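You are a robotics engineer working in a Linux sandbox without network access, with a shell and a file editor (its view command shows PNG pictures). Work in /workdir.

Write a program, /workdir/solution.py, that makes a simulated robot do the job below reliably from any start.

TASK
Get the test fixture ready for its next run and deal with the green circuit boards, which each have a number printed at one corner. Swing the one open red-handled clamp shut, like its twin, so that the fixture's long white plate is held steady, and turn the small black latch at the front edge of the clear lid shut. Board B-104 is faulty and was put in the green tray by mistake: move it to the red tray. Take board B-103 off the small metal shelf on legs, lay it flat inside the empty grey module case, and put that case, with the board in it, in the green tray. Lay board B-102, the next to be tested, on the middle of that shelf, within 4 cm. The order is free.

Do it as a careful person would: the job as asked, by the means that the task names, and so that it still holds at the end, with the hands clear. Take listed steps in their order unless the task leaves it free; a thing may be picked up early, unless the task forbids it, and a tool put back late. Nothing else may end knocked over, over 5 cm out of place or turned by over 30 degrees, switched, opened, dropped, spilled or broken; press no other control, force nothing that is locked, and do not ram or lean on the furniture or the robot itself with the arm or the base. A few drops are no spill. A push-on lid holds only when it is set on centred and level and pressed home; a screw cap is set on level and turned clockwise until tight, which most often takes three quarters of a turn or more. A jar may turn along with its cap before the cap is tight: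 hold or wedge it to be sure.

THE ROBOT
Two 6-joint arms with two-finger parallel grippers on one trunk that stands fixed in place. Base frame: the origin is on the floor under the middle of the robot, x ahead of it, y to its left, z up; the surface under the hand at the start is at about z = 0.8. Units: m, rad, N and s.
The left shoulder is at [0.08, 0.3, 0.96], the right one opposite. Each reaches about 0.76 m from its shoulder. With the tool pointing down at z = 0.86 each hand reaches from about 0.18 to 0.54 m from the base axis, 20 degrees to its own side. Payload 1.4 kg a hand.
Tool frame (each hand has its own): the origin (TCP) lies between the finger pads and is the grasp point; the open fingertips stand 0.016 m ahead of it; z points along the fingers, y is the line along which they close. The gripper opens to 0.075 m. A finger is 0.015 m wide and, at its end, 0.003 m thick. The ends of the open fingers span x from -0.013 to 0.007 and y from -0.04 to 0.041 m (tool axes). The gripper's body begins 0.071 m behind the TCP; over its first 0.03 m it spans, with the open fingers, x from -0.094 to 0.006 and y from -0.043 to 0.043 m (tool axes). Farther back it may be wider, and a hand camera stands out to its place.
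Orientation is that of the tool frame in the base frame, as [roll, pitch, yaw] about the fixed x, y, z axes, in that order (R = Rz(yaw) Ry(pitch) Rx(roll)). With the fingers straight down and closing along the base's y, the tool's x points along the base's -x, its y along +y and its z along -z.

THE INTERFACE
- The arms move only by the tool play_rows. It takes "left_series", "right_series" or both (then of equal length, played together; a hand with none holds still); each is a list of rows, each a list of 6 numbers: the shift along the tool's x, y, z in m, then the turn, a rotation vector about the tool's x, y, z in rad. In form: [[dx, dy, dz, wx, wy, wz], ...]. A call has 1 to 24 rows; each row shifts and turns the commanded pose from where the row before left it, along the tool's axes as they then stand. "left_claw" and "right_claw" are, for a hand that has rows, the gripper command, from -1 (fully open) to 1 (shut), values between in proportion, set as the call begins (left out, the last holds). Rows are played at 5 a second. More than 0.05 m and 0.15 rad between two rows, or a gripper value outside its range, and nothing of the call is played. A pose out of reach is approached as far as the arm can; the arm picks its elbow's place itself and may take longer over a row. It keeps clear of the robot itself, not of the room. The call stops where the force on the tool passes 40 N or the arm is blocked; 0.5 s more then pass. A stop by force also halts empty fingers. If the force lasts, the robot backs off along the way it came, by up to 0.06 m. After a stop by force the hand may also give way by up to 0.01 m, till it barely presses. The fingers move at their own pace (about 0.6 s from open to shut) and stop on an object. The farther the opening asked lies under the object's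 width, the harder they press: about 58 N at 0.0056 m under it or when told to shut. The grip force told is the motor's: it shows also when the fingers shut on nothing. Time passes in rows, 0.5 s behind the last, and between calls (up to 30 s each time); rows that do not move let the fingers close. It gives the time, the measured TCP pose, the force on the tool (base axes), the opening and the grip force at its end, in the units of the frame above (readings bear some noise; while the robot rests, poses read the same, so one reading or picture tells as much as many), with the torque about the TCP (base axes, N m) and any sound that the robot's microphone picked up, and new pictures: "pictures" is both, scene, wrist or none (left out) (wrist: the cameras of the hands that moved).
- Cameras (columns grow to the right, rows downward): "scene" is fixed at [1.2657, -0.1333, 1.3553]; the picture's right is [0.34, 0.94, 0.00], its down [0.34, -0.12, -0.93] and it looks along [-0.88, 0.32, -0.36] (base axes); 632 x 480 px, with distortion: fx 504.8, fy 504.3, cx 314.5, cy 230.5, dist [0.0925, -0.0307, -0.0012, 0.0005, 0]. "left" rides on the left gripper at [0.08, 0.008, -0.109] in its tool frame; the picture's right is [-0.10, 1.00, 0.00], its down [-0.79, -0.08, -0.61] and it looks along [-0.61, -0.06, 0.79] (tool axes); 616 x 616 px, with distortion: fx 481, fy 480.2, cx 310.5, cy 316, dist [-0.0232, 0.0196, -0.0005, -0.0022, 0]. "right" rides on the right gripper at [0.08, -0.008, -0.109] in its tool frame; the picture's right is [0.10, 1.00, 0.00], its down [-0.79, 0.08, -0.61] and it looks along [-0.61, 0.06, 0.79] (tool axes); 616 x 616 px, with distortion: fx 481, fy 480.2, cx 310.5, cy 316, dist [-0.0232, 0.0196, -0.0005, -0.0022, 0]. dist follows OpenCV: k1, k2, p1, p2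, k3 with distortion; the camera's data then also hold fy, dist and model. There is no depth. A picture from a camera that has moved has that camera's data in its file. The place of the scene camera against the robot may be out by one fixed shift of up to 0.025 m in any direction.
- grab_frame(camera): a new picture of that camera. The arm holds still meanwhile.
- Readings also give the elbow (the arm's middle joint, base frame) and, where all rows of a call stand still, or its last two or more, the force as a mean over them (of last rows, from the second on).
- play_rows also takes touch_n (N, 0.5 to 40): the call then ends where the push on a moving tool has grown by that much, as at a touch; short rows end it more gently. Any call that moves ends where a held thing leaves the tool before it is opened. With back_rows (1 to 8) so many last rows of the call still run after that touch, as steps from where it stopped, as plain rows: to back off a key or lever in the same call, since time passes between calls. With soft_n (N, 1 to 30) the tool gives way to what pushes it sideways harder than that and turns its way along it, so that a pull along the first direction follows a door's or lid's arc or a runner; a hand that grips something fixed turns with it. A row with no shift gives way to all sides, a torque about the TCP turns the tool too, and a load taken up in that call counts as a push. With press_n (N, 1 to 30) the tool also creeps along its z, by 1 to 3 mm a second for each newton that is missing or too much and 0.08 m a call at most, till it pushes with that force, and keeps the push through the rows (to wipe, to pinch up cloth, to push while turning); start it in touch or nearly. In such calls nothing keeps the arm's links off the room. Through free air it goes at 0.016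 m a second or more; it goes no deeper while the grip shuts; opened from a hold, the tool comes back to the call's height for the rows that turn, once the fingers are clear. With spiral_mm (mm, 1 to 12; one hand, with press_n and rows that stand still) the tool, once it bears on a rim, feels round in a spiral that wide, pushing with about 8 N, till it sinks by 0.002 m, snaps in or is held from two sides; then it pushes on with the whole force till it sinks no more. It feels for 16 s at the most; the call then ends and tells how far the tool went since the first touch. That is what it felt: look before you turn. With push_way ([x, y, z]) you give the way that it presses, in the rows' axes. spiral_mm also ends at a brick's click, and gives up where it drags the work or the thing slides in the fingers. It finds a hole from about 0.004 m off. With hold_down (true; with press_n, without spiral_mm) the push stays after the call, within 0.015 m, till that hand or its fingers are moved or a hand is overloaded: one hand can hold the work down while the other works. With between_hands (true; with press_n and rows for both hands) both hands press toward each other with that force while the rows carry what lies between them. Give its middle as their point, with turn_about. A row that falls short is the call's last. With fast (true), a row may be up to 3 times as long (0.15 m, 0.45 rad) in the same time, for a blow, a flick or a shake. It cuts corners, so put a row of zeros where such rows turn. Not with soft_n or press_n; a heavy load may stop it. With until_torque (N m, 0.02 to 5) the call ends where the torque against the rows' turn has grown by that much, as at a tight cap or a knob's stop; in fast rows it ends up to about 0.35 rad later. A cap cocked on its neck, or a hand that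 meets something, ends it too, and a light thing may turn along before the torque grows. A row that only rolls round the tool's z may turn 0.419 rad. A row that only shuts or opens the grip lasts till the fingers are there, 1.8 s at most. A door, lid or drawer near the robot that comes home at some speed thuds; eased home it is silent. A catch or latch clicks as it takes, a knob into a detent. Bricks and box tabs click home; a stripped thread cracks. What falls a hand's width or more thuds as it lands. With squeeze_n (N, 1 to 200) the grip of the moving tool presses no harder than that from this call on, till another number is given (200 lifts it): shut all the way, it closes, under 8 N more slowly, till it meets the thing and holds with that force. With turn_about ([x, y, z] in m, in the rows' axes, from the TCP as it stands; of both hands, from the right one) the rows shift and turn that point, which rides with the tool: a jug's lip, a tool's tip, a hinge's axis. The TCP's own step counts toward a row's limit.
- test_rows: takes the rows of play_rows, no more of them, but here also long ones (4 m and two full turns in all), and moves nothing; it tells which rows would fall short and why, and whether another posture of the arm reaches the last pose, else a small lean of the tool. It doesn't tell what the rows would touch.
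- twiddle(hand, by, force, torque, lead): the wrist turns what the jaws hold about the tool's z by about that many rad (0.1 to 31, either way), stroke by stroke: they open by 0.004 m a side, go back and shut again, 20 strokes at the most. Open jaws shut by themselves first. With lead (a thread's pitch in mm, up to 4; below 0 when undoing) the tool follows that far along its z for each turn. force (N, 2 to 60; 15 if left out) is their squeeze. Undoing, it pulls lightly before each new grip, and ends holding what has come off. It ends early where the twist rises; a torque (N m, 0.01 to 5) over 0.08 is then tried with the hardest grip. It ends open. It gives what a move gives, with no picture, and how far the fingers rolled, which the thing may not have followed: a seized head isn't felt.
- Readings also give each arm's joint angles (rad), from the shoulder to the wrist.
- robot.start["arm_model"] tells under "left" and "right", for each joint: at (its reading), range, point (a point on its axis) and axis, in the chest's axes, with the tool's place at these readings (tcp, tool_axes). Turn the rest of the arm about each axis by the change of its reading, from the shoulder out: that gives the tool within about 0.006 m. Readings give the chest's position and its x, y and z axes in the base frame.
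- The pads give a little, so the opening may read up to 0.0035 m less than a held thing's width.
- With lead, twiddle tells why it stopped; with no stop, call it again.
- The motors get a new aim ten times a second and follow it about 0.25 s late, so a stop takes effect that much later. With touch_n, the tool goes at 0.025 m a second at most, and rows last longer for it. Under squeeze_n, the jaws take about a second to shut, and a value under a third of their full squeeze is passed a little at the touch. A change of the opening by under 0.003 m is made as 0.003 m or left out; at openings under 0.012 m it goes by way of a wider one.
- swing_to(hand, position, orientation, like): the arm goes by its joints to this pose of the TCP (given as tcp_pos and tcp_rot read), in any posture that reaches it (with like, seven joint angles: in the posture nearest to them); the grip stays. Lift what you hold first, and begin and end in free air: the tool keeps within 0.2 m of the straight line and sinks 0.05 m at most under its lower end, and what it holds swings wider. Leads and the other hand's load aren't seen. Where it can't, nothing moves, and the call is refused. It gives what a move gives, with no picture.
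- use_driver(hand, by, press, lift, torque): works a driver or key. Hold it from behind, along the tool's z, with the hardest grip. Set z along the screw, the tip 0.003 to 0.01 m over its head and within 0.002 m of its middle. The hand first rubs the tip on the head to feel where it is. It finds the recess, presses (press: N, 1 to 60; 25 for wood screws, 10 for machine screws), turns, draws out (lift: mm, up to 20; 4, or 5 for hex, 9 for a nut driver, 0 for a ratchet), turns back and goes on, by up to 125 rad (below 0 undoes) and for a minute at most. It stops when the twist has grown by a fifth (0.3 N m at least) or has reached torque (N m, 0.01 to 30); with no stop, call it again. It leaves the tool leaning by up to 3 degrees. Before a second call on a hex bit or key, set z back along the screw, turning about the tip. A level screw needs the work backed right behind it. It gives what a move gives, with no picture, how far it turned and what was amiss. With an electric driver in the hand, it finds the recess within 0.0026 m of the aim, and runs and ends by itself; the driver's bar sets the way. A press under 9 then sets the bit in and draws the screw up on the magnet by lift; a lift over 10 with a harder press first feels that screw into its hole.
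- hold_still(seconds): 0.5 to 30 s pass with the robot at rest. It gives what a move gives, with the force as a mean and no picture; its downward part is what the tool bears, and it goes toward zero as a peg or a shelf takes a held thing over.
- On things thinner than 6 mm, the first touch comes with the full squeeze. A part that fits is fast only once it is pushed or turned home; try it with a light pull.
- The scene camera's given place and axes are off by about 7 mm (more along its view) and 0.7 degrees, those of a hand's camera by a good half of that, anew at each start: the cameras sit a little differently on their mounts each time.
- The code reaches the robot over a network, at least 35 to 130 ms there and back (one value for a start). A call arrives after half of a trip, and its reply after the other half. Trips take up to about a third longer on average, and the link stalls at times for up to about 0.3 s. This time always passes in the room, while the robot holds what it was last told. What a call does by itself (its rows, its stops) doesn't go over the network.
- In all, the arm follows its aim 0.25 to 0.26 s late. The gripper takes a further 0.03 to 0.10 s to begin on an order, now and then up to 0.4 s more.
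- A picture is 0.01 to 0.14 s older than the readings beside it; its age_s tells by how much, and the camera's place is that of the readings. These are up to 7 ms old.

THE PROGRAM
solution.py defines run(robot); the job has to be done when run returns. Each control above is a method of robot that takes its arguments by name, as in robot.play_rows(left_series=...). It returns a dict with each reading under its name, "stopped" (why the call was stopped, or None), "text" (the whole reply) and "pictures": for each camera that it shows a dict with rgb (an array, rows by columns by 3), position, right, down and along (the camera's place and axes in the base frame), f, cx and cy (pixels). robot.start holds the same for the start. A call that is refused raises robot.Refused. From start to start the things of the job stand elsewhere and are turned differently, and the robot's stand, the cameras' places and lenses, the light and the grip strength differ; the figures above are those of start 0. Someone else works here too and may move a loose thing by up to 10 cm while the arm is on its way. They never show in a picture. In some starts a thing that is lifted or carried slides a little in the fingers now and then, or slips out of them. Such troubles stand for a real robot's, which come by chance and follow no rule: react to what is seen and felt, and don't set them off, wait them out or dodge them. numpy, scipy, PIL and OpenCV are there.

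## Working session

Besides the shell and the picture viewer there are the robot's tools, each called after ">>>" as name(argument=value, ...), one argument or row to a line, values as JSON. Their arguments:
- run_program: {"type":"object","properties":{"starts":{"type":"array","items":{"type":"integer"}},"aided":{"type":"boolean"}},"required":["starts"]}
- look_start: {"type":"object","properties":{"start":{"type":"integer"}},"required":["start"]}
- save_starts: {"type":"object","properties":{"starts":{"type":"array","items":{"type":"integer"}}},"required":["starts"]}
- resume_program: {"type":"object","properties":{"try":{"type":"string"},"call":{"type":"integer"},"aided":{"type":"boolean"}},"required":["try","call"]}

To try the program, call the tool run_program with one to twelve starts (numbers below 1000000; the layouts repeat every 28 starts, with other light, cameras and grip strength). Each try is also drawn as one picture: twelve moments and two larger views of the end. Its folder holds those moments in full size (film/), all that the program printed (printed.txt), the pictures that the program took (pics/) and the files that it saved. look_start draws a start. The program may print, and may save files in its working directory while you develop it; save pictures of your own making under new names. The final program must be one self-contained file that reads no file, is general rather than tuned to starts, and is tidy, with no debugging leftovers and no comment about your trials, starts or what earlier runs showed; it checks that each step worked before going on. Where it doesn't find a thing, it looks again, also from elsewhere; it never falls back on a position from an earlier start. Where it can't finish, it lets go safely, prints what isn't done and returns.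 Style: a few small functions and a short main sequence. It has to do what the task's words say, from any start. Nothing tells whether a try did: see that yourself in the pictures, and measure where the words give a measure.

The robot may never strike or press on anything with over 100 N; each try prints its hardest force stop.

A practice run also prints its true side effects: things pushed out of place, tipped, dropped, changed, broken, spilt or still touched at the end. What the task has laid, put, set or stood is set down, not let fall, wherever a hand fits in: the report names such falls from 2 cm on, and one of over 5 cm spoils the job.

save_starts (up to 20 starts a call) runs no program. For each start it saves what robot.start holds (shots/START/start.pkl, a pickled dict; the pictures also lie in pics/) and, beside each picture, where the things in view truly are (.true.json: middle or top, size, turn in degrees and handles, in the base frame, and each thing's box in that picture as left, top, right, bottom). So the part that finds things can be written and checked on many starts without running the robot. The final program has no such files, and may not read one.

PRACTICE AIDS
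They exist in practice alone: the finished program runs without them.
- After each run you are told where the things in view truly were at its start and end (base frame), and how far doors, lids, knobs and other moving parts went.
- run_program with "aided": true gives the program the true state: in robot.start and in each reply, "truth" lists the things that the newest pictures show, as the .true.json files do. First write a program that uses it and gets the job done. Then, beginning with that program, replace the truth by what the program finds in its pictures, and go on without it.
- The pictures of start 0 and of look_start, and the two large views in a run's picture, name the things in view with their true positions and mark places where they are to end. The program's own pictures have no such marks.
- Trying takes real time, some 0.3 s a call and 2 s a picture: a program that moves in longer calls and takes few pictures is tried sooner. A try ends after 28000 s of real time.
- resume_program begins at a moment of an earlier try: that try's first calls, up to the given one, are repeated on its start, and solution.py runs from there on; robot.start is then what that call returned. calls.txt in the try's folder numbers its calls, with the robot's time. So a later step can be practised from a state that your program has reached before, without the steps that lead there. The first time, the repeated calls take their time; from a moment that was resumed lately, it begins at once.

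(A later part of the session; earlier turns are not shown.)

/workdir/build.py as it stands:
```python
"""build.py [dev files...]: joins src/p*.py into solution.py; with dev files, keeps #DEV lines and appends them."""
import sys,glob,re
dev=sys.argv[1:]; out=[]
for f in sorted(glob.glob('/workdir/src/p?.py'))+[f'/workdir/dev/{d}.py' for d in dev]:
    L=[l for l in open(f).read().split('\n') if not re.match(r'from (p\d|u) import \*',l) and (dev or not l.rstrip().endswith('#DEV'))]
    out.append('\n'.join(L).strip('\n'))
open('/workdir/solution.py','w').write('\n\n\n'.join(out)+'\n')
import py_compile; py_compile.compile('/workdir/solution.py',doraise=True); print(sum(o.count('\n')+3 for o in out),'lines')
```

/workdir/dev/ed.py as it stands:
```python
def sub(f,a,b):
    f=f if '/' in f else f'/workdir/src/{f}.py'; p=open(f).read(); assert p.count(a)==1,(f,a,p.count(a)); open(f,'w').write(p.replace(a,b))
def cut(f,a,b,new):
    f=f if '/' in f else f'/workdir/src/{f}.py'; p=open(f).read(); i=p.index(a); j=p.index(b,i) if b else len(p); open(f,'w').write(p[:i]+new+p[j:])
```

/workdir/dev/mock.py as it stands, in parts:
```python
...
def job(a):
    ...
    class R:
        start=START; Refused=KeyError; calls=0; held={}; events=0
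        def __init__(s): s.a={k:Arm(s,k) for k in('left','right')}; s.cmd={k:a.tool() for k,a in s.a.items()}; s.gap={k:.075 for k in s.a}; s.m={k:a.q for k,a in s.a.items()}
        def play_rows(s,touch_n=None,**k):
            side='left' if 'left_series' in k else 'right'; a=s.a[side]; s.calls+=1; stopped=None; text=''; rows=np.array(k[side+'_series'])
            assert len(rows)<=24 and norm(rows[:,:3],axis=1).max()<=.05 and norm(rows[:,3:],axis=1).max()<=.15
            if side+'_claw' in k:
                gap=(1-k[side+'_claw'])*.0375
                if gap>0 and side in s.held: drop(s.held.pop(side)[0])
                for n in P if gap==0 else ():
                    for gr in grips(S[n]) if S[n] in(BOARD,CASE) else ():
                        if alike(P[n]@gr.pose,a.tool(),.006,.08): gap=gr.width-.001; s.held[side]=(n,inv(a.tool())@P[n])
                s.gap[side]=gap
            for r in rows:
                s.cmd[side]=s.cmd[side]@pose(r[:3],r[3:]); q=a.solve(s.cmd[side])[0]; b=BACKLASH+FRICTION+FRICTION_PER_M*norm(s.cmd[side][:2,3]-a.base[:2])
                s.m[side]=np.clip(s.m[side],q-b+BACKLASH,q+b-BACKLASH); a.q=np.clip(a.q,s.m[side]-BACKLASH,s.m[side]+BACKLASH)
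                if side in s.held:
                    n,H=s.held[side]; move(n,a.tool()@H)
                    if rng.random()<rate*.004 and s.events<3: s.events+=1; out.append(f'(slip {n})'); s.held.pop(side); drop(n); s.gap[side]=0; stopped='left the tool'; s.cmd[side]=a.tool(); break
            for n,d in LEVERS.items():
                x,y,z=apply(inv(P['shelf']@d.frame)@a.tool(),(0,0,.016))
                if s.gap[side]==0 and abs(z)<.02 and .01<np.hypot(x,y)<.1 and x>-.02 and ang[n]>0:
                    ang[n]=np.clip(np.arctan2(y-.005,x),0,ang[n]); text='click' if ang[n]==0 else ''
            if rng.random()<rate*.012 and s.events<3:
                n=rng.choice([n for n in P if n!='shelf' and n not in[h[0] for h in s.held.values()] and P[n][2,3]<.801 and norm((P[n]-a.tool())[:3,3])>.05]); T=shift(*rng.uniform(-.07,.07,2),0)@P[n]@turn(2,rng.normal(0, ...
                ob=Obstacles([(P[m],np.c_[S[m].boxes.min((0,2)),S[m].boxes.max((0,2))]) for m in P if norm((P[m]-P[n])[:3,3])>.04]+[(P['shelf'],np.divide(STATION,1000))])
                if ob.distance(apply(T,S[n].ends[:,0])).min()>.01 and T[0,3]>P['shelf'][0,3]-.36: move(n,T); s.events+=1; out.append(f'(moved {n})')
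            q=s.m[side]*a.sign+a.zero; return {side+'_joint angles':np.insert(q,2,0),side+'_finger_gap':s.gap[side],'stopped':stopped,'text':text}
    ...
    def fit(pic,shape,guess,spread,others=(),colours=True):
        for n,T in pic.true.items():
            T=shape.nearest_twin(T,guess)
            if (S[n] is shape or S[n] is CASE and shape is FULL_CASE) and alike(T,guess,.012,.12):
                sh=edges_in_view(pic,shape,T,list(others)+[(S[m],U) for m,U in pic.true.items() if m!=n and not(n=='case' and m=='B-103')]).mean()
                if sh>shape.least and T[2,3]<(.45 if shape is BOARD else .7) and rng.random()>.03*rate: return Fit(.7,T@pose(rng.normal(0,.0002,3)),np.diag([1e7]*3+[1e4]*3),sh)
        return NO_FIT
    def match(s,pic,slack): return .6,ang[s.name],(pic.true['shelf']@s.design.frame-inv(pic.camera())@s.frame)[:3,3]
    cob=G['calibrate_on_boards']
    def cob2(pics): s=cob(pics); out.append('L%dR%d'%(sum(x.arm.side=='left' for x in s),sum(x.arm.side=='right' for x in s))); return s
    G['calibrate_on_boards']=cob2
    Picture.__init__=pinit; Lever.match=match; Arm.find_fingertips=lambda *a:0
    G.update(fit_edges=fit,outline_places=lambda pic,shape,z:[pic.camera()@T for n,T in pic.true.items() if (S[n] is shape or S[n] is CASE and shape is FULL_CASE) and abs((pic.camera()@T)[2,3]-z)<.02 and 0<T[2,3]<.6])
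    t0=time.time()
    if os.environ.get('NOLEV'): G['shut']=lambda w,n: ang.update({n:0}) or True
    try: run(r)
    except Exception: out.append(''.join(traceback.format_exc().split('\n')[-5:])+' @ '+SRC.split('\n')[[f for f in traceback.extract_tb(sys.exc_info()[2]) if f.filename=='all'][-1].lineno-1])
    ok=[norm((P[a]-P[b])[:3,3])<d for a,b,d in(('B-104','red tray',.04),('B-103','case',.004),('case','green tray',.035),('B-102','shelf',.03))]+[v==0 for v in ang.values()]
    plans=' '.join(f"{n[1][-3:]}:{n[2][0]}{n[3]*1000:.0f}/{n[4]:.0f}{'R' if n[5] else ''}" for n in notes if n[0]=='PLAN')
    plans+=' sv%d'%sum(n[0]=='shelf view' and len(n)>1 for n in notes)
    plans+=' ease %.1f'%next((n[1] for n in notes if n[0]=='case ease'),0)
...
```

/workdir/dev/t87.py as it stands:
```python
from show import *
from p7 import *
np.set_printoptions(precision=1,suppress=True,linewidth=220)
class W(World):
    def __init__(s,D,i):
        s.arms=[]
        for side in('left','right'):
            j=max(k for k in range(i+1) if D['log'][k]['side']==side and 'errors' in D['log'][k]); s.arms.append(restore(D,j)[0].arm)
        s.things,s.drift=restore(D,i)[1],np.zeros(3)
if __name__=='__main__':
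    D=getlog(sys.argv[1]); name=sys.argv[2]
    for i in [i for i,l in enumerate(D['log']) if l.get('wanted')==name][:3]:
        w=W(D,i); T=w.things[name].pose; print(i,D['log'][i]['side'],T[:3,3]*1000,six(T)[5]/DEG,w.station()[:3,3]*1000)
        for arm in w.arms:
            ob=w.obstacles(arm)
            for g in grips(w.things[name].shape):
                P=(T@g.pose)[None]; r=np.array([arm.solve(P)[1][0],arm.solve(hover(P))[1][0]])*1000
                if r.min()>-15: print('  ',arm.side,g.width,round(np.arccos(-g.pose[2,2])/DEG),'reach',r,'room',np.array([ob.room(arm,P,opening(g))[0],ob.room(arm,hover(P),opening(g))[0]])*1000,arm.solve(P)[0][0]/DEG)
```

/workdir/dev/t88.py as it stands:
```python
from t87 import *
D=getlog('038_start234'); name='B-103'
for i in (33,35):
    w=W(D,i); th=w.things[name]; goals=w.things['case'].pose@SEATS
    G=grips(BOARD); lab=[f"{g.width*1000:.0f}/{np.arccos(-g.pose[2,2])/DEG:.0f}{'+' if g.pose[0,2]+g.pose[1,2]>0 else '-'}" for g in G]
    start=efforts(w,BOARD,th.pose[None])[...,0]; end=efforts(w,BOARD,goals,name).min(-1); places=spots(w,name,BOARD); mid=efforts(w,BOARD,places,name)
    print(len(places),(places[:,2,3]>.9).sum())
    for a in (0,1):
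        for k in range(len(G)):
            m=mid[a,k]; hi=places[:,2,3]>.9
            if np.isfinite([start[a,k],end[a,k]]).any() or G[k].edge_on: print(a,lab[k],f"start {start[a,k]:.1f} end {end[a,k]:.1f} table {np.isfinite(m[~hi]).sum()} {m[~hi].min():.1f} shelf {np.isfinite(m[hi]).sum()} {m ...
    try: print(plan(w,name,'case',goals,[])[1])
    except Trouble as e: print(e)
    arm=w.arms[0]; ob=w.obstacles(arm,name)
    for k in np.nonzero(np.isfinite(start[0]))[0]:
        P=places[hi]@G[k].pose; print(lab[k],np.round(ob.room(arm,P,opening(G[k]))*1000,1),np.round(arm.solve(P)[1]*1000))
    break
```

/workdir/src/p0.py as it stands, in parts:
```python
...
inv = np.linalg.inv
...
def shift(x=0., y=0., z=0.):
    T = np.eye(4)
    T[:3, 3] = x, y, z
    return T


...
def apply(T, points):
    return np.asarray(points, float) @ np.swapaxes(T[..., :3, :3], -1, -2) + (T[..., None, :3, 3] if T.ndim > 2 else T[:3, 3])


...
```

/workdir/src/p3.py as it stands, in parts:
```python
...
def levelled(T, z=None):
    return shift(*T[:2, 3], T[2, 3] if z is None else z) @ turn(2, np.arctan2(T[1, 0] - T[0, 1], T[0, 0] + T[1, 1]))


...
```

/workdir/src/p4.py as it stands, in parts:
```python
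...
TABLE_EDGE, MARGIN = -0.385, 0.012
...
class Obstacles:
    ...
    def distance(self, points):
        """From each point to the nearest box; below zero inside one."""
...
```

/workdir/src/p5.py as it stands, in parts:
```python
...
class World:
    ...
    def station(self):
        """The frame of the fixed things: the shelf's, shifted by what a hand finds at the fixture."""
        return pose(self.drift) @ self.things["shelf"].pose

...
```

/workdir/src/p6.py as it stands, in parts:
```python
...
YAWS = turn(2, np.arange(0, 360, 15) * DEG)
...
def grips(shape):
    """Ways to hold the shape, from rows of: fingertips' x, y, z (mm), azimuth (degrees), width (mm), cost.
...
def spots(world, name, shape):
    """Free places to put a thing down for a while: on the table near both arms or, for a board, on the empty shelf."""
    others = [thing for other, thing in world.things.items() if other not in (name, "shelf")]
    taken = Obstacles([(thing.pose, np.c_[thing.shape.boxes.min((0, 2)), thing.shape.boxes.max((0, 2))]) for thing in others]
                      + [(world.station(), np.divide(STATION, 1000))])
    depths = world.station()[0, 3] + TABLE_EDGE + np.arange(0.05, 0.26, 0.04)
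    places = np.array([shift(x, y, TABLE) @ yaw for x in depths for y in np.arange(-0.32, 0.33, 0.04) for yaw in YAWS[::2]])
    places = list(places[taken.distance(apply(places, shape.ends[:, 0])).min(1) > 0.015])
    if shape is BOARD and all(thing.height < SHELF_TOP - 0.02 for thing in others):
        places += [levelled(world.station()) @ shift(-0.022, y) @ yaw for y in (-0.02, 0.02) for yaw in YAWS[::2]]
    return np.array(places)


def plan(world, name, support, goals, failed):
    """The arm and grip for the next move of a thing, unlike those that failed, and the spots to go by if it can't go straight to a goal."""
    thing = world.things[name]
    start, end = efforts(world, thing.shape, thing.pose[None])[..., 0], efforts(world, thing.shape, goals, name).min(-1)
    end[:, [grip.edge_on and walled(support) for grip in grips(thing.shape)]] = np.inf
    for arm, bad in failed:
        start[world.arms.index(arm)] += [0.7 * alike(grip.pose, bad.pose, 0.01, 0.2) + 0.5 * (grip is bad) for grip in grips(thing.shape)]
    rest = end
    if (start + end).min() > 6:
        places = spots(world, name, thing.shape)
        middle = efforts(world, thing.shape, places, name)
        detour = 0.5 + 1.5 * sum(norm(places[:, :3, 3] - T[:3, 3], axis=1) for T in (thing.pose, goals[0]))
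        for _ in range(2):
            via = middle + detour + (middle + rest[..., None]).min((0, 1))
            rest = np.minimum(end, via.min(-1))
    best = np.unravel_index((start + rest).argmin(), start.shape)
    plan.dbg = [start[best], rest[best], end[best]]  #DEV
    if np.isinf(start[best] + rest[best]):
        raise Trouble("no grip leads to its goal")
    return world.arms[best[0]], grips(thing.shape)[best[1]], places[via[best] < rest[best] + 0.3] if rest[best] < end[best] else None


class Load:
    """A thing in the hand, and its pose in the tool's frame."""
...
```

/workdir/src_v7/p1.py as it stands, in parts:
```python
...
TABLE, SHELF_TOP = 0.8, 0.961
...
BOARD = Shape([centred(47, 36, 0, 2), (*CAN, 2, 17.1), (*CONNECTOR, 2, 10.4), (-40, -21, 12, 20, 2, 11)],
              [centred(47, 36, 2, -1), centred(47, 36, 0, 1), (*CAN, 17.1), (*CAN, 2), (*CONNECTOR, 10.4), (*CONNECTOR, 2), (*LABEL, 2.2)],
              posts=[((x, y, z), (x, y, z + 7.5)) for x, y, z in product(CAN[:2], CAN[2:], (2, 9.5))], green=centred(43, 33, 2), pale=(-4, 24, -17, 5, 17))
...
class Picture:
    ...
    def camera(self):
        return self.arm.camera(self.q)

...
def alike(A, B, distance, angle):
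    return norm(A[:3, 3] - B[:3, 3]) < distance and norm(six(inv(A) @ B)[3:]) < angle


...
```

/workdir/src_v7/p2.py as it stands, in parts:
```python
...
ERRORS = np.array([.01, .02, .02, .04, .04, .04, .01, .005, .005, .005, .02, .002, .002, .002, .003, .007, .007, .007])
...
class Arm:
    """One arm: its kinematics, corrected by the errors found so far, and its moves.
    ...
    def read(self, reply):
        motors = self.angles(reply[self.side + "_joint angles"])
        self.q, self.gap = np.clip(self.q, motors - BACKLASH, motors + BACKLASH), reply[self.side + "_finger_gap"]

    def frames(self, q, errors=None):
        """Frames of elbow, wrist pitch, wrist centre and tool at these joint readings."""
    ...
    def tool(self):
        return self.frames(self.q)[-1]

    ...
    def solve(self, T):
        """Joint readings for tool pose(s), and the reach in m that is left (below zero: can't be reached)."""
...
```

```bash
cd /workdir; cat > /tmp/e.py <<'EOF'
from ed import *
sub('p6','''    depths = world.station()[0, 3] + TABLE_EDGE + np.arange(0.05, 0.26, 0.04)
    places = np.array([shift(x, y, TABLE) @ yaw for x in depths for y in np.arange(-0.32, 0.33, 0.04) for yaw in YAWS[::2]])
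    places = list(places[taken.distance(apply(places, shape.ends[:, 0])).min(1) > 0.015])
    if shape is BOARD and all(thing.height < SHELF_TOP - 0.02 for thing in others):
        places += [levelled(world.station()) @ shift(-0.022, y) @ yaw for y in (-0.02, 0.02) for yaw in YAWS[::2]]
''','''    depths = world.station()[0, 3] + TABLE_EDGE + np.arange(0.05, 0.3, 0.025)
    places = np.array([shift(x, y, TABLE) @ yaw for x in depths for y in np.arange(-0.36, 0.37, 0.03) for yaw in YAWS[::2]])
    places = list(places[taken.distance(apply(places, shape.ends[:, 0])).min(1) > 0.015])
    if shape is BOARD and all(thing.height < SHELF_TOP - 0.02 for thing in others):
        places += [levelled(world.station()) @ shift(-0.034, y) @ yaw for y in (-0.03, 0.03) for yaw in YAWS]
''')
sub('p6','for grip in grips(thing.shape)]] = np.inf','for grip in grips(thing.shape)]] += 6')
s=open('/workdir/dev/mock.py').read()
s=s.replace("s.m={k:a.q for k,a in s.a.items()}","s.m={k:a.q for k,a in s.a.items()}; s.n={k:Arm(s,k) for k in s.a}; [setattr(a,'errors',rng.normal(0,1,18)*ERRORS*float(os.environ.get('ERR',.7))) for a in s.a.values()]")
s=s.replace("q=a.solve(s.cmd[side])[0]; b=","q=s.n[side].solve(s.cmd[side])[0]; b=")
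s=s.replace("s.cmd[side]=a.tool(); break","s.cmd[side]=s.n[side].frames(a.q)[-1]; break")
s=s.replace("if alike(P[n]@gr.pose,a.tool(),.006,.08): gap=gr.width-.001; s.held[side]=(n,inv(a.tool())@P[n])","if alike(P[n]@gr.pose,a.tool(),.007,.08): gap=gr.width-.001; s.held[side]=(n,Load(n,S[n],inv(a.tool())@P[n],gr).pose)")
s=s.replace("alike(T,guess,.012,.12)","alike(T,guess,.012,.12)")
s=s.replace("abs((pic.camera()@T)[2,3]-z)<.02 and","abs((pic.camera()@T)[2,3]-z)<.035 and")
open('/workdir/dev/mock.py','w').write(s)
EOF
PYTHONPATH=dev python3 /tmp/e.py; ./py dev/t88.py | grep -v "start inf end inf" | head -16;  time NOLEV=1 ./py dev/mock.py 1 0 2>&1 | cut -c1-260
```

```text
264 48
0 46/10+ start inf end 2.9 table 11 0.6 shelf 0 inf
0 46/20+ start inf end 0.8 table 11 0.7 shelf 0 inf
0 46/30+ start inf end 0.9 table 8 0.9 shelf 0 inf
0 46/40+ start inf end 1.2 table 7 1.2 shelf 2 2.8
0 46/50+ start inf end 1.6 table 0 inf shelf 11 1.7
0 46/20- start inf end 1.1 table 11 0.7 shelf 0 inf
0 46/30- start inf end 0.9 table 7 0.9 shelf 0 inf
0 46/40- start inf end 1.2 table 7 1.2 shelf 1 3.9
0 46/50- start inf end 1.6 table 0 inf shelf 10 1.8
0 46/60- start 2.4 end inf table 0 inf shelf 13 2.1
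0 46/70- start 2.8 end inf table 0 inf shelf 16 2.6
1 46/30+ start inf end 1.6 table 111 0.9 shelf 0 inf
1 46/40+ start inf end 1.5 table 92 1.2 shelf 0 inf
1 46/50+ start inf end 1.7 table 69 1.6 shelf 3 2.9
1 46/20+ start inf end 3.6 table 142 0.8 shelf 0 inf
0 OK 196 10s 104:l46/10 103:l58/40R 103:l46/0 ase:l3/10 102:l58/40 sv0 ease 0.6 L2R2|L6R5|All done.
1 OK 189 9s 104:l58/40 103:l58/50R 103:l46/30 ase:r26/20 102:l46/50 sv0 ease 0.8 L4R5|L6R6|All done.
2 OK 192 9s 104:r46/20 103:r58/50R 103:r46/40 ase:r26/20 102:r46/40 sv0 ease 0.8 L0R5|L3R6|All done.
3 OK 222 12s 104:r46/10 103:r58/50R 103:r46/40 ase:r3/10 102:r46/0R 102:r46/40 sv0 ease 0.7 L0R3|L3R6|All done.
4 OK 168 7s 104:l46/10 103:l46/40 ase:l3/10 102:l58/30 sv0 ease 0.7 L2R2|L6R5|All done.
5 OK 186 9s 104:l46/30 103:l46/50R 103:l46/20 ase:r3/20 102:l46/40 sv0 ease 0.8 L4R5|L6R6|All done.
6 OK 191 10s 104:l46/30 103:l58/50R 103:l46/40 ase:r3/20 102:l58/40 sv0 ease 0.8 L4R8|L8R8|All done.
7 OK 214 14s 104:r46/30 103:l58/60R 103:r46/40 ase:r3/10 102:r46/10R 102:r46/50 sv0 ease 0.8 L1R8|L4R8|All done.
8 OK 214 13s 104:l58/40 103:l46/70R 103:l46/50R 103:l46/40 ase:r26/20 102:l46/50 sv0 ease 1.1 L3R7|L6R7|All done.
9 OK 197 11s 104:l46/20 103:l46/50R 103:l46/10 ase:l3/20 102:l58/40 sv0 ease 0.8 L2R3|L5R7|All done.
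10 OK 195 9s 104:l58/40 103:l46/60R 103:l46/40 ase:r26/20 102:l46/50 sv0 ease 0.8 L4R4|L6R6|All done.
11 OK 210 13s 104:r46/20 103:l46/50R 103:l46/20 ase:r3/0 102:r46/10R 102:l46/50 sv0 ease 0.7 L1R8|L4R8|All done.
12 OK 191 10s 104:r46/40 103:l46/50R 103:r46/20 ase:r26/20 102:l58/50 sv0 ease 0.7 L2R8|L5R8|All done.
13 OK 191 9s 104:r46/20 103:r46/60R 103:r46/40 ase:r26/20 102:r46/40 sv0 ease 1.1 L0R6|L3R6|All done.
14 OK 201 12s 104:l46/30 103:l46/50R 103:l46/40 ase:l26/20 102:l46/0R 102:l46/40 sv0 ease 1.0 L4R6|L6R6|All done.
15 OK 166 7s 104:l46/10 103:l46/40 ase:l3/10 102:l58/30 sv0 ease 0.7 L2R2|L6R5|All done.
16 OK 192 10s 104:l46/20 103:l46/60R 103:l46/40 ase:l3/10 102:l58/40 sv0 ease 0.8 L2R0|L5R3|All done.
17 OK 191 10s 104:r46/20 103:l46/50R 103:l46/20 ase:r3/10 102:r46/50 sv0 ease 0.8 L1R8|L4R8|All done.
18 OK 210 13s 104:l58/40 103:l46/50R 103:l46/20 ase:r3/20 102:r46/10R 102:l46/50 sv0 ease 1.0 L4R7|L6R7|All done.
19 OK 222 13s 104:r46/40 103:l58/50R 103:r46/20 ase:r3/20 102:l46/10R 102:l46/50 sv0 ease 1.0 L4R3|L6R6|All done.
20 OK 166 7s 104:r46/20 103:r46/40 ase:r3/0 102:r58/40 sv0 ease 0.7 L0R7|L3R7|All done.
21 OK 197 11s 104:l46/10 103:l58/40R 103:l46/0 ase:l3/10 102:l58/30 sv0 ease 0.7 L2R2|L6R5|All done.
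22 OK 198 11s 104:l46/10 103:l58/40R 103:l46/20 ase:l3/10 102:l46/40 sv0 ease 0.8 L3R0|L9R3|All done.
23 OK 189 11s 104:r46/10 103:r58/40R 103:r46/30 ase:r3/10 102:r58/40 sv0 ease 0.7 L0R6|L3R6|All done.
24 OK 218 13s 104:r46/20 103:l58/50R 103:l46/30 ase:r26/10 102:r46/10R 102:l46/50 sv0 ease 0.8 L2R8|L7R8|All done.
25 OK 191 9s 104:r46/30 103:r46/60R 103:r46/40 ase:r26/10 102:l46/50 sv0 ease 0.7 L1R8|L4R8|All done.
26 OK 197 10s 104:r46/40 103:l46/50R 103:r46/20 ase:r3/20 102:l46/50 sv0 ease 0.9 L3R7|L8R7|All done.
27 OK 172 7s 104:l46/10 103:l46/40 ase:l3/10 102:l58/40 sv0 ease 0.7 L1R0|L4R3|All done.
real	2m30.445s
user	4m42.309s
sys	0m3.817s
```

```bash
cd /workdir; for s in 2 3 4; do NOLEV=1 ./py dev/mock.py $s 2 > /tmp/m$s.txt 2>&1; echo "seed $s: $(grep -c ' OK ' /tmp/m$s.txt)"; grep -v " OK " /tmp/m$s.txt | sed 's/sv0 ease//; s/L[0-9]R[0-9]*|//g; s/Not done.*//' | cut -c1-330; done
```

```text
seed 2: 27
26 FAIL [1 1 1 0 1 1] 230 42s 104:r46/40 103:l46/50R 103:l46/50R 103:l46/20 ase:r3/20 102:l46/50 102:l46/50  0.9 (slip B-103)|(fall B-103 0.035 at [-43.38546408 -30.18429819])|B-103: left the tool|(slip B-102)|B-102: the grip missed|(fall B-102 0.208 at [-93.40204744  -1.1458973 ])|B-102: left the tool|B-102: no grip leads to it
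seed 3: 27
22 FAIL [1 1 1 0 1 1] 211 63s 104:l46/20 103:l58/40R 103:l46/20 ase:l3/10 102:l46/40  0.8 (slip B-104)|(fall B-104 0.025 at [-275.8378233   198.93739071])|B-104: left the tool|(moved B-102)|(slip B-102)|(fall B-102 0.206 at [-62.10642971  13.28001072])|B-102: left the tool|B-102: no grip leads to its goal|
Still running in the background as job /tmp/bash_jobs.1000/4ed8a7bad1c3 (pid 27150).
```

```bash
cd /workdir; for r in 038_start241 037_start214; do echo == $r; grep -B8 -A9 "fingers don't" runs/$r/notes.txt | cut -c1-170; done
```

```text
== 038_start241
[162] look#56 r green tray | green tray 0.59/0.42[-12.1  -3.9   0. ]-0.3 | case 0.48/0.59[-11.7  -2.8   0. ]-0.7
[162] PLAN case right 0.0032 10 False [0.9 0.9 0.9]
[165] look#57 r case | case 0.62/0.52[-11.4  -3.5   0.5]-0.7
[166] settle [1.  1.8 2.4] [ 0.4 -0.5 -0.1]
[167] settle [-1.7 -0.4 -3. ] [-0.4  0.2  0.4]
[168] settle [-0.8  0.2 -1.4] [-0.3  0.1  0. ]
[169] settle [2.  2.8 6.9] [ 0.4 -0.5  0. ]
[170] settle [2.  2.8 6.5] [ 0.4 -0.5  0. ]
>>> case: the fingers don't get down beside it
[173] look#58 r green tray | green tray 0.59/0.42[-12.2  -4.9   0. ]-0.5 | case 0.50/0.73[-11.5  -3.9   0.2]-0.9
[173] PLAN case right 0.0032 10 False [0.9 0.9 0.9]
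[175] look#59 r case | case 0.63/0.47[-12.   -3.6   0.2]-0.7
[176] settle [ 0.4 -0.6 -2.5] [-0.1  0.  -0.4]
[177] settle [-1.  -1.  -1.1] [-0.3  0.2  0.1]
[178] settle [-1.1  0.7  1.1] [-0.1  0.1 -0. ]
[179] settle [-0.2 -0.2  1.2] [-0.1  0.1 -0. ]
[180] gripped 2 3.2
[182] held 0.52/0.26 [0.2 0.2 2.3]
== 037_start214
[139] PLAN B-103 left 0.0458 50 True [2.4 4.8 inf]
[141] look#47 l B-103 | shelf 0.69/0.49[-6.9  8.5  0.6]-0.1 | B-103 0.72/0.47[-5.3  7.8  0.6]0.6
[142] settle [-2.7 -1.6 -1.1] [0.4 0.3 0. ]
[143] settle [ 1.9 -1.7  2.5] [-0.1 -0.5  0.4]
[144] settle [-1.   0.4 -4.5] [-0.   0.3 -0.1]
[145] settle [ 0.4 -0.2  0.2] [-0.1 -0.1 -0.2]
[146] settle [-1.   0.4  3.7] [-0.2 -0.4 -0. ]
[147] settle [-0.5 -0.1  5.6] [-0.1 -0.6  0.1]
>>> B-103: the fingers don't get down beside it
[150] look#48 l case | case 0.63/0.67[-7.   6.2  1. ]0.3
[152] look#49 l B-103 | shelf 0.58/0.71[-6.9  5.6  0.7]0.3 | B-103 0.65/0.56[-4.7  5.5  0.5]0.6
[152] PLAN B-103 left 0.0458 50 True [2.4 4.8 inf]
[154] look#50 l B-103 | shelf 0.67/0.45[-6.4  8.4  0.7]-0.1 | B-103 0.65/0.47[-4.8  7.3  0.2]0.7
[155] settle [-0.2 -1.1  0.5] [ 0.1 -0.   0. ]
[156] settle [-0.9 -0.1  2.7] [-0.1 -0.  -0.1]
[157] settle [ 1.9 -2.2  0.5] [ 0.  -1.   0.2]
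[158] gripped 45.1 45.8
[160] look#51 l None | shelf 0.77/0.59[-6.2  7.5  0.6]0.5 | HELD tilt 0.9 [-3.5  7.   0.5]0.6 tilt1
```

```bash
cd /workdir; tail -n +5 /tmp/bash_jobs.1000/4ed8a7bad1c3/stdout; grep -l EDGE /tmp/m?.txt; python3 build.py log
```

```text
seed 4: 25
14 FAIL [1 1 1 0 1 1] 232 51s 104:l46/30 103:l46/50R 103:l46/40 ase:l26/20 102:l46/0R 102:l46/50 102:l58/40  1.0 (slip B-102)|(fall B-102 0.006 at [-234.54475871   -1.59955955])|B-102: left the tool|(fall B-102 0.098 at [-214.67667538  -13.80675559])|(fall B-102 0.196 at [-62.03243549 -19.29333798])|B-102: no grip leads to its g
19 FAIL [1 1 0 1 1 1] 274 34s 104:r46/40 103:l58/50R 103:r46/30 ase:r3/20 102:r46/10R 102:l46/50  0.9 (moved case)|(moved green tray)|case: no grip leads to its goal|(moved red tray)|
25 FAIL [1 1 0 1 1 1] 277 42s 104:r46/30 103:r46/60R 103:r46/40 103:r58/10R 103:r46/10 ase:r26/10 102:r58/50  0.7 (slip B-103)|(fall B-103 0.109 at [-232.69137965  -59.73703508])|B-103: left the tool|(moved green tray)|case: no grip leads to its goal|(moved B-102)|
1447 lines
```

>>> run_program(
  starts=[262,260,253,271,278,277],
  aided=true,
)

```text
start 262: the program ran to its end; ended at 564 s after 282 calls; force stops 0; side effects: none; picture: runs/039_start262/film.png
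truly, at the start (base frame, m): console-side clamp lever middle [0.83, 0.241, 0.932], turned to 58.0 degrees (shut 0.0, open 58.0); lid latch middle [0.727, -0.216, 0.936], turned to 90.0 degrees (shut 0.0, open 90.0); circuit board middle [0.45, -0.18, 0.813], turned 90.0 degrees; red tray top [0.418, 0.276, 0.803], turned -4.0 degrees; circuit board middle [0.663, 0.049, 0.97], turned 69.0 degrees; grey module case middle [0.481, 0.046, 0.807], turned 163.0 degrees; green tray top [0.45, -0.18, 0.803], turned 90.0 degrees; circuit board middle [0.295, 0.032, 0.809], turned 26.0 degrees; pick-off shelf top [0.64, 0.076, 0.961], turned 90.0 degrees; reject tray middle [0.418, 0.276, 0.811], turned -4.0 degrees; pass tray middle [0.45, -0.18, 0.811], turned 90.0 degrees; programming plug middle [0.55, 0.345, 0.847], turned 90.0 degrees; flash button middle [0.552, 0.398, 0.835], slid to -0.0 (shut 0.0, open 0.004); electronics module middle [0.612, 0.235, 0.81], turned 93.0 degrees; module cover middle [0.62, 0.235, 0.818], turned 93.0 degrees; emergency stop button middle [0.56, 0.485, 0.886], slid to 0.0 (shut 0.0, open 0.008)
truly, at the end (base frame, m): console-side clamp lever middle [0.83, 0.193, 0.955], turned to -0.0 degrees (shut 0.0, open 58.0); lid latch middle [0.727, -0.215, 0.936], turned to -0.0 degrees (shut 0.0, open 90.0); circuit board middle [0.418, 0.274, 0.813], turned 115.0 degrees; red tray top [0.418, 0.276, 0.803], turned -5.0 degrees; circuit board middle [0.46, -0.179, 0.815], turned 30.0 degrees; grey module case middle [0.452, -0.181, 0.811], turned 120.0 degrees; green tray top [0.45, -0.18, 0.803], turned 90.0 degrees; circuit board middle [0.641, 0.065, 0.97], turned 75.0 degrees; pick-off shelf top [0.64, 0.076, 0.961], turned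 90.0 degrees; reject tray middle [0.418, 0.276, 0.811], turned -5.0 degrees; module cover middle [0.37, 0.65, 0.818], turned 90.0 degrees; electronics module middle [0.362, 0.65, 0.81], turned 90.0 degrees; emergency stop button middle [0.56, 0.485, 0.886], slid to 0.0 (shut 0.0, open 0.008); programming plug middle [0.55, 0.345, 0.847], turned 90.0 degrees; flash button middle [0.552, 0.398, 0.835], slid to -0.0 (shut 0.0, open 0.004); pass tray middle [0.45, -0.18, 0.811], turned 90.0 degrees
truly, parts that move: console-side clamp lever turns from 0 (shut) to 58 (open) degrees: 58 at the start, -0 to 58 on the way, -0 at the end; lid latch turns from 0 (shut) to 90 (open) degrees: 90 at the start, -0 to 90 on the way, -0 at the end; flash button slides from 0 (shut) to 4 (open) mm: -0 at the start, -0 to -0 on the way, -0 at the end; emergency stop button slides from 0 (shut) to 8 (open) mm: 0 at the start, 0 to 0 on the way, 0 at the end; reset button slides from 0 (shut) to 4 (open) mm: -0 at the start, -0 to -0 on the way, -0 at the end; sprung pressure fingers slides from 0 (shut) to 3 (open) mm: 1.4 at the start, 1.4 to 1.4 on the way, 1.4 at the end; acrylic fixture lid turns from 0 (shut) to 72 (open) degrees: -0 at the start, -0 to -0 on the way, -0 at the end; console-side clamp arm turns from 0 (shut) to 90 (open) degrees: 88 at the start, 0 to 88 on the way, 0 at the end
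B-103: it is no longer where it was
clamp: stopped in row 7 (left hand): the arm was blocked (hand on something outside); the commanded pose is now the measured one
All done.

start 260: the program ran to its end; ended at 537 s after 281 calls; force stops 0; side effects: none; picture: runs/039_start260/film.png
truly, at the start (base frame, m): console-side clamp lever middle [0.83, 0.241, 0.932], turned to 58.0 degrees (shut 0.0, open 58.0); lid latch middle [0.727, -0.216, 0.936], turned to 90.0 degrees (shut 0.0, open 90.0); circuit board middle [0.45, -0.18, 0.813], turned 90.0 degrees; red tray top [0.394, 0.271, 0.803], turned 50.0 degrees; circuit board middle [0.662, 0.076, 0.97], turned 108.0 degrees; grey module case middle [0.493, -0.007, 0.807], turned 125.0 degrees; green tray top [0.45, -0.18, 0.803], turned 90.0 degrees; circuit board middle [0.323, -0.003, 0.809], turned -44.0 degrees; pick-off shelf top [0.64, 0.076, 0.961], turned 90.0 degrees; reject tray middle [0.394, 0.271, 0.811], turned 50.0 degrees; pass tray middle [0.45, -0.18, 0.811], turned 90.0 degrees; programming plug middle [0.55, 0.345, 0.847], turned 90.0 degrees; electronics module middle [0.612, 0.235, 0.81], turned 93.0 degrees; module cover middle [0.62, 0.235, 0.818], turned 93.0 degrees; emergency stop button middle [0.56, 0.485, 0.886], slid to 0.0 (shut 0.0, open 0.008); grey case cover middle [0.6, -0.435, 0.806], turned 94.0 degrees
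truly, at the end (base frame, m): console-side clamp lever middle [0.83, 0.193, 0.955], turned to -0.0 degrees (shut 0.0, open 58.0); lid latch middle [0.727, -0.215, 0.936], turned to -0.0 degrees (shut 0.0, open 90.0); circuit board middle [0.397, 0.271, 0.813], turned 110.0 degrees; red tray top [0.394, 0.271, 0.803], turned 50.0 degrees; circuit board middle [0.458, -0.182, 0.815], turned -16.0 degrees; grey module case middle [0.45, -0.18, 0.811], turned 74.0 degrees; green tray top [0.45, -0.18, 0.803], turned 90.0 degrees; circuit board middle [0.641, 0.063, 0.97], turned 76.0 degrees; pick-off shelf top [0.64, 0.076, 0.961], turned 90.0 degrees; reject tray middle [0.394, 0.271, 0.811], turned 50.0 degrees; module cover middle [0.37, 0.65, 0.818], turned 90.0 degrees; electronics module middle [0.362, 0.65, 0.81], turned 90.0 degrees; emergency stop button middle [0.56, 0.485, 0.886], slid to 0.0 (shut 0.0, open 0.008); programming plug middle [0.55, 0.345, 0.847], turned 90.0 degrees; flash button middle [0.552, 0.398, 0.835], slid to -0.0 (shut 0.0, open 0.004); pass tray middle [0.45, -0.18, 0.811], turned 90.0 degrees
truly, parts that move: console-side clamp lever turns from 0 (shut) to 58 (open) degrees: 58 at the start, -0 to 58 on the way, -0 at the end; lid latch turns from 0 (shut) to 90 (open) degrees: 90 at the start, -0 to 90 on the way, -0 at the end; emergency stop button slides from 0 (shut) to 8 (open) mm: 0 at the start, 0 to 0 on the way, 0 at the end; reset button slides from 0 (shut) to 4 (open) mm: -0 at the start, -0 to -0 on the way, -0 at the end; flash button slides from 0 (shut) to 4 (open) mm: -0 at the start, -0 to -0 on the way, -0 at the end; start button slides from 0 (shut) to 4 (open) mm: -0 at the start, -0 to -0 on the way, -0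 at the end; console-side clamp arm turns from 0 (shut) to 90 (open) degrees: 88 at the start, 0 to 88 on the way, 0 at the end; sprung pressure fingers slides from 0 (shut) to 3 (open) mm: 1.4 at the start, 1.4 to 1.4 on the way, 1.4 at the end
B-103: it is no longer where it was
All done.

start 253: the program ran to its end; ended at 665 s after 342 calls; force stops 0; side effects: none; picture: runs/039_start253/film.png
truly, at the start (base frame, m): console-side clamp lever middle [0.83, 0.241, 0.932], turned to 58.0 degrees (shut 0.0, open 58.0); lid latch middle [0.727, -0.216, 0.936], turned to 90.0 degrees (shut 0.0, open 90.0); circuit board middle [0.45, -0.18, 0.813], turned 90.0 degrees; red tray top [0.381, 0.285, 0.803], turned -116.0 degrees; circuit board middle [0.627, 0.056, 0.97], turned 5.0 degrees; grey module case middle [0.457, 0.021, 0.807], turned 99.0 degrees; green tray top [0.45, -0.18, 0.803], turned 90.0 degrees; circuit board middle [0.318, 0.0, 0.809], turned 12.0 degrees; pick-off shelf top [0.64, 0.076, 0.961], turned 90.0 degrees; reject tray middle [0.381, 0.285, 0.811], turned -116.0 degrees; pass tray middle [0.45, -0.18, 0.811], turned 90.0 degrees; programming plug middle [0.55, 0.345, 0.847], turned 90.0 degrees; flash button middle [0.552, 0.398, 0.835], slid to -0.0 (shut 0.0, open 0.004); electronics module middle [0.612, 0.235, 0.81], turned 93.0 degrees; module cover middle [0.62, 0.235, 0.818], turned 93.0 degrees; emergency stop button middle [0.56, 0.485, 0.886], slid to 0.0 (shut 0.0, open 0.008)
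truly, at the end (base frame, m): console-side clamp lever middle [0.83, 0.193, 0.955], turned to -0.0 degrees (shut 0.0, open 58.0); lid latch middle [0.727, -0.215, 0.936], turned to -0.0 degrees (shut 0.0, open 90.0); circuit board middle [0.383, 0.284, 0.813], turned 124.0 degrees; red tray top [0.381, 0.285, 0.803], turned -116.0 degrees; circuit board middle [0.46, -0.183, 0.815], turned 165.0 degrees; grey module case middle [0.451, -0.179, 0.811], turned 75.0 degrees; green tray top [0.45, -0.18, 0.803], turned 90.0 degrees; circuit board middle [0.638, 0.064, 0.97], turned -15.0 degrees; pick-off shelf top [0.64, 0.076, 0.961], turned 90.0 degrees; reject tray middle [0.381, 0.285, 0.811], turned -116.0 degrees; module cover middle [0.37, 0.65, 0.818], turned 90.0 degrees; electronics module middle [0.362, 0.65, 0.81], turned 90.0 degrees; emergency stop button middle [0.56, 0.485, 0.886], slid to 0.0 (shut 0.0, open 0.008); programming plug middle [0.55, 0.345, 0.847], turned 90.0 degrees; flash button middle [0.552, 0.398, 0.835], slid to -0.0 (shut 0.0, open 0.004); pass tray middle [0.45, -0.18, 0.811], turned 90.0 degrees
truly, parts that move: console-side clamp lever turns from 0 (shut) to 58 (open) degrees: 58 at the start, -0 to 58 on the way, -0 at the end; lid latch turns from 0 (shut) to 90 (open) degrees: 90 at the start, -0 to 90 on the way, -0 at the end; flash button slides from 0 (shut) to 4 (open) mm: -0 at the start, -0 to -0 on the way, -0 at the end; emergency stop button slides from 0 (shut) to 8 (open) mm: 0 at the start, 0 to 0 on the way, 0 at the end; sprung pressure fingers slides from 0 (shut) to 3 (open) mm: 1.4 at the start, 1.4 to 1.4 on the way, 1.4 at the end; acrylic fixture lid turns from 0 (shut) to 72 (open) degrees: -0 at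 the start, -0 to -0 on the way, -0 at the end; reset button slides from 0 (shut) to 4 (open) mm: -0 at the start, -0 to -0 on the way, -0 at the end; console-side clamp arm turns from 0 (shut) to 90 (open) degrees: 88 at the start, 0 to 88 on the way, 0 at the end
B-103: the fingers don't get down beside it
case: stopped in row 6 (right hand): the held thing left the tool; the commanded pose is now the measured one
B-102: it is no longer where it was
All done.

start 271: the program ran to its end; ended at 600 s after 321 calls; force stops 0; side effects: none; picture: runs/039_start271/film.png
truly, at the start (base frame, m): console-side clamp lever middle [0.83, 0.241, 0.932], turned to 58.0 degrees (shut 0.0, open 58.0); lid latch middle [0.727, -0.216, 0.936], turned to 90.0 degrees (shut 0.0, open 90.0); circuit board middle [0.45, -0.18, 0.813], turned 90.0 degrees; red tray top [0.398, 0.229, 0.803], turned 153.0 degrees; circuit board middle [0.656, 0.091, 0.97], turned 167.0 degrees; grey module case middle [0.479, 0.028, 0.807], turned -128.0 degrees; green tray top [0.45, -0.18, 0.803], turned 90.0 degrees; circuit board middle [0.3, 0.057, 0.809], turned 93.0 degrees; pick-off shelf top [0.64, 0.076, 0.961], turned 90.0 degrees; reject tray middle [0.398, 0.229, 0.811], turned 153.0 degrees; pass tray middle [0.45, -0.18, 0.811], turned 90.0 degrees; programming plug middle [0.55, 0.345, 0.847], turned 90.0 degrees; flash button middle [0.552, 0.398, 0.835], slid to -0.0 (shut 0.0, open 0.004); electronics module middle [0.612, 0.235, 0.81], turned 93.0 degrees; module cover middle [0.62, 0.235, 0.818], turned 93.0 degrees; emergency stop button middle [0.56, 0.485, 0.886], slid to 0.0 (shut 0.0, open 0.008)
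truly, at the end (base frame, m): console-side clamp lever middle [0.83, 0.193, 0.955], turned to -0.0 degrees (shut 0.0, open 58.0); lid latch middle [0.727, -0.215, 0.936], turned to -0.0 degrees (shut 0.0, open 90.0); circuit board middle [0.401, 0.235, 0.813], turned 152.0 degrees; circuit board middle [0.445, -0.178, 0.815], turned 150.0 degrees; grey module case middle [0.452, -0.18, 0.811], turned -120.0 degrees; green tray top [0.45, -0.18, 0.803], turned 90.0 degrees; circuit board middle [0.639, 0.064, 0.97], turned -119.0 degrees; pick-off shelf top [0.64, 0.076, 0.961], turned 90.0 degrees; reject tray middle [0.398, 0.229, 0.811], turned 152.0 degrees; module cover middle [0.37, 0.65, 0.818], turned 90.0 degrees; electronics module middle [0.362, 0.65, 0.81], turned 90.0 degrees; emergency stop button middle [0.56, 0.485, 0.886], slid to 0.0 (shut 0.0, open 0.008); programming plug middle [0.55, 0.345, 0.847], turned 90.0 degrees; flash button middle [0.552, 0.398, 0.835], slid to -0.0 (shut 0.0, open 0.004); pass tray middle [0.45, -0.18, 0.811], turned 90.0 degrees; reset button middle [0.555, 0.575, 0.867], slid to -0.0 (shut 0.0, open 0.004)
truly, parts that move: console-side clamp lever turns from 0 (shut) to 58 (open) degrees: 58 at the start, -0 to 58 on the way, -0 at the end; lid latch turns from 0 (shut) to 90 (open) degrees: 90 at the start, -0 to 90 on the way, -0 at the end; flash button slides from 0 (shut) to 4 (open) mm: -0 at the start, -0 to -0 on the way, -0 at the end; emergency stop button slides from 0 (shut) to 8 (open) mm: 0 at the start, 0 to 0 on the way, 0 at the end; reset button slides from 0 (shut) to 4 (open) mm: -0 at the start, -0 to -0 on the way, -0 at the end; console-side clamp arm turns from 0 (shut) to 90 (open) degrees: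 88 at the start, 0 to 88 on the way, 0 at the end; sprung pressure fingers slides from 0 (shut) to 3 (open) mm: 1.4 at the start, 1.4 to 1.4 on the way, 1.4 at the end; acrylic fixture lid turns from 0 (shut) to 72 (open) degrees: -0 at the start, -0 to -0 on the way, -0 at the end
All done.

start 278: the program ran to its end; ended at 575 s after 303 calls; force stops 0; side effects: none; picture: runs/039_start278/film.png
truly, at the start (base frame, m): console-side clamp lever middle [0.83, 0.241, 0.932], turned to 58.0 degrees (shut 0.0, open 58.0); lid latch middle [0.727, -0.216, 0.936], turned to 90.0 degrees (shut 0.0, open 90.0); circuit board middle [0.45, -0.18, 0.813], turned 90.0 degrees; red tray top [0.369, 0.224, 0.803], turned 168.0 degrees; circuit board middle [0.607, 0.035, 0.97], turned 92.0 degrees; grey module case middle [0.469, 0.026, 0.807], turned -153.0 degrees; green tray top [0.45, -0.18, 0.803], turned 90.0 degrees; circuit board middle [0.318, -0.034, 0.809], turned 153.0 degrees; pick-off shelf top [0.64, 0.076, 0.961], turned 90.0 degrees; reject tray middle [0.369, 0.224, 0.811], turned 168.0 degrees; pass tray middle [0.45, -0.18, 0.811], turned 90.0 degrees; programming plug middle [0.55, 0.345, 0.847], turned 90.0 degrees; electronics module middle [0.612, 0.235, 0.81], turned 93.0 degrees; module cover middle [0.62, 0.235, 0.818], turned 93.0 degrees; emergency stop button middle [0.56, 0.485, 0.886], slid to 0.0 (shut 0.0, open 0.008); grey case cover middle [0.6, -0.435, 0.806], turned 94.0 degrees
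truly, at the end (base frame, m): console-side clamp lever middle [0.83, 0.193, 0.955], turned to -0.0 degrees (shut 0.0, open 58.0); lid latch middle [0.727, -0.215, 0.936], turned to -0.0 degrees (shut 0.0, open 90.0); circuit board middle [0.368, 0.227, 0.813], turned 154.0 degrees; red tray top [0.369, 0.224, 0.803], turned 168.0 degrees; circuit board middle [0.446, -0.178, 0.815], turned 150.0 degrees; grey module case middle [0.452, -0.181, 0.811], turned -120.0 degrees; green tray top [0.45, -0.18, 0.803], turned 90.0 degrees; circuit board middle [0.641, 0.061, 0.97], turned -120.0 degrees; pick-off shelf top [0.64, 0.076, 0.961], turned 90.0 degrees; reject tray middle [0.369, 0.224, 0.811], turned 168.0 degrees; module cover middle [0.37, 0.65, 0.818], turned 90.0 degrees; electronics module middle [0.362, 0.65, 0.81], turned 90.0 degrees; emergency stop button middle [0.56, 0.485, 0.886], slid to 0.0 (shut 0.0, open 0.008); programming plug middle [0.55, 0.345, 0.847], turned 90.0 degrees; flash button middle [0.552, 0.398, 0.835], slid to -0.0 (shut 0.0, open 0.004); pass tray middle [0.45, -0.18, 0.811], turned 90.0 degrees
truly, parts that move: console-side clamp lever turns from 0 (shut) to 58 (open) degrees: 58 at the start, -0 to 58 on the way, -0 at the end; lid latch turns from 0 (shut) to 90 (open) degrees: 90 at the start, -0 to 90 on the way, -0 at the end; emergency stop button slides from 0 (shut) to 8 (open) mm: 0 at the start, 0 to 0 on the way, 0 at the end; reset button slides from 0 (shut) to 4 (open) mm: -0 at the start, -0 to -0 on the way, -0 at the end; flash button slides from 0 (shut) to 4 (open) mm: -0 at the start, -0 to -0 on the way, -0 at the end; console-side clamp arm turns from 0 (shut) to 90 (open) degrees: 88 at the start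, 0 to 88 on the way, 0 at the end; sprung pressure fingers slides from 0 (shut) to 3 (open) mm: 1.4 at the start, 1.4 to 1.4 on the way, 1.4 at the end; acrylic fixture lid turns from 0 (shut) to 72 (open) degrees: -0 at the start, -0 to -0 on the way, -0 at the end
All done.

start 277: the program ran to its end; ended at 627 s after 350 calls; force stops 0; side effects: none; picture: runs/039_start277/film.png
truly, at the start (base frame, m): console-side clamp lever middle [0.78, 0.191, 0.932], turned to 58.0 degrees (shut 0.0, open 58.0); lid latch middle [0.677, -0.266, 0.936], turned to 90.0 degrees (shut 0.0, open 90.0); circuit board middle [0.4, -0.23, 0.813], turned 90.0 degrees; circuit board middle [0.61, 0.033, 0.97], turned -79.0 degrees; grey module case middle [0.399, -0.035, 0.807], turned 4.0 degrees; green tray top [0.4, -0.23, 0.803], turned 90.0 degrees; circuit board middle [0.255, -0.041, 0.809], turned 131.0 degrees; pick-off shelf top [0.59, 0.026, 0.961], turned 90.0 degrees; pass tray middle [0.4, -0.23, 0.811], turned 90.0 degrees; programming plug middle [0.5, 0.295, 0.847], turned 90.0 degrees; flash button middle [0.502, 0.348, 0.835], slid to -0.0 (shut 0.0, open 0.004); reject tray middle [0.342, 0.192, 0.811], turned -84.0 degrees; emergency stop button middle [0.51, 0.435, 0.886], slid to 0.0 (shut 0.0, open 0.008); electronics module middle [0.562, 0.185, 0.81], turned 93.0 degrees; module cover middle [0.57, 0.185, 0.818], turned 93.0 degrees; reset button middle [0.505, 0.525, 0.867], slid to -0.0 (shut 0.0, open 0.004)
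truly, at the end (base frame, m): console-side clamp lever middle [0.78, 0.143, 0.955], turned to -0.0 degrees (shut 0.0, open 58.0); lid latch middle [0.677, -0.265, 0.936], turned to -0.0 degrees (shut 0.0, open 90.0); circuit board middle [0.395, -0.233, 0.815], turned -150.0 degrees; grey module case middle [0.404, -0.228, 0.811], turned -59.0 degrees; green tray top [0.4, -0.23, 0.803], turned 90.0 degrees; circuit board middle [0.589, 0.015, 0.97], turned -120.0 degrees; pick-off shelf top [0.59, 0.026, 0.961], turned 90.0 degrees; module cover middle [0.32, 0.6, 0.818], turned 90.0 degrees; electronics module middle [0.312, 0.6, 0.81], turned 90.0 degrees; emergency stop button middle [0.51, 0.435, 0.886], slid to 0.0 (shut 0.0, open 0.008); reject tray middle [0.342, 0.192, 0.811], turned -84.0 degrees; pass tray middle [0.4, -0.23, 0.811], turned 90.0 degrees; reset button middle [0.505, 0.525, 0.867], slid to -0.0 (shut 0.0, open 0.004); flash button middle [0.502, 0.348, 0.835], slid to -0.0 (shut 0.0, open 0.004); programming plug middle [0.5, 0.295, 0.847], turned 90.0 degrees; start button middle [0.505, 0.565, 0.867], slid to -0.0 (shut 0.0, open 0.004)
truly, parts that move: console-side clamp lever turns from 0 (shut) to 58 (open) degrees: 58 at the start, -0 to 58 on the way, -0 at the end; lid latch turns from 0 (shut) to 90 (open) degrees: 90 at the start, -0 to 90 on the way, -0 at the end; flash button slides from 0 (shut) to 4 (open) mm: -0 at the start, -0 to -0 on the way, -0 at the end; emergency stop button slides from 0 (shut) to 8 (open) mm: 0 at the start, 0 to 0 on the way, 0 at the end; reset button slides from 0 (shut) to 4 (open) mm: -0 at the start, -0 to -0 on the way, -0 at the end; tester mode dial turns from 0 (shut) to 60 (open)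 degrees: 0 at the start, 0 to 0 on the way, 0 at the end; start button slides from 0 (shut) to 4 (open) mm: -0 at the start, -0 to -0 on the way, -0 at the end; console-side clamp arm turns from 0 (shut) to 90 (open) degrees: 88 at the start, 0 to 88 on the way, 0 at the end
B-103: stopped in row 8 (left hand): the held thing left the tool; the commanded pose is now the measured one
B-103: it is no longer where it was
All done.
```

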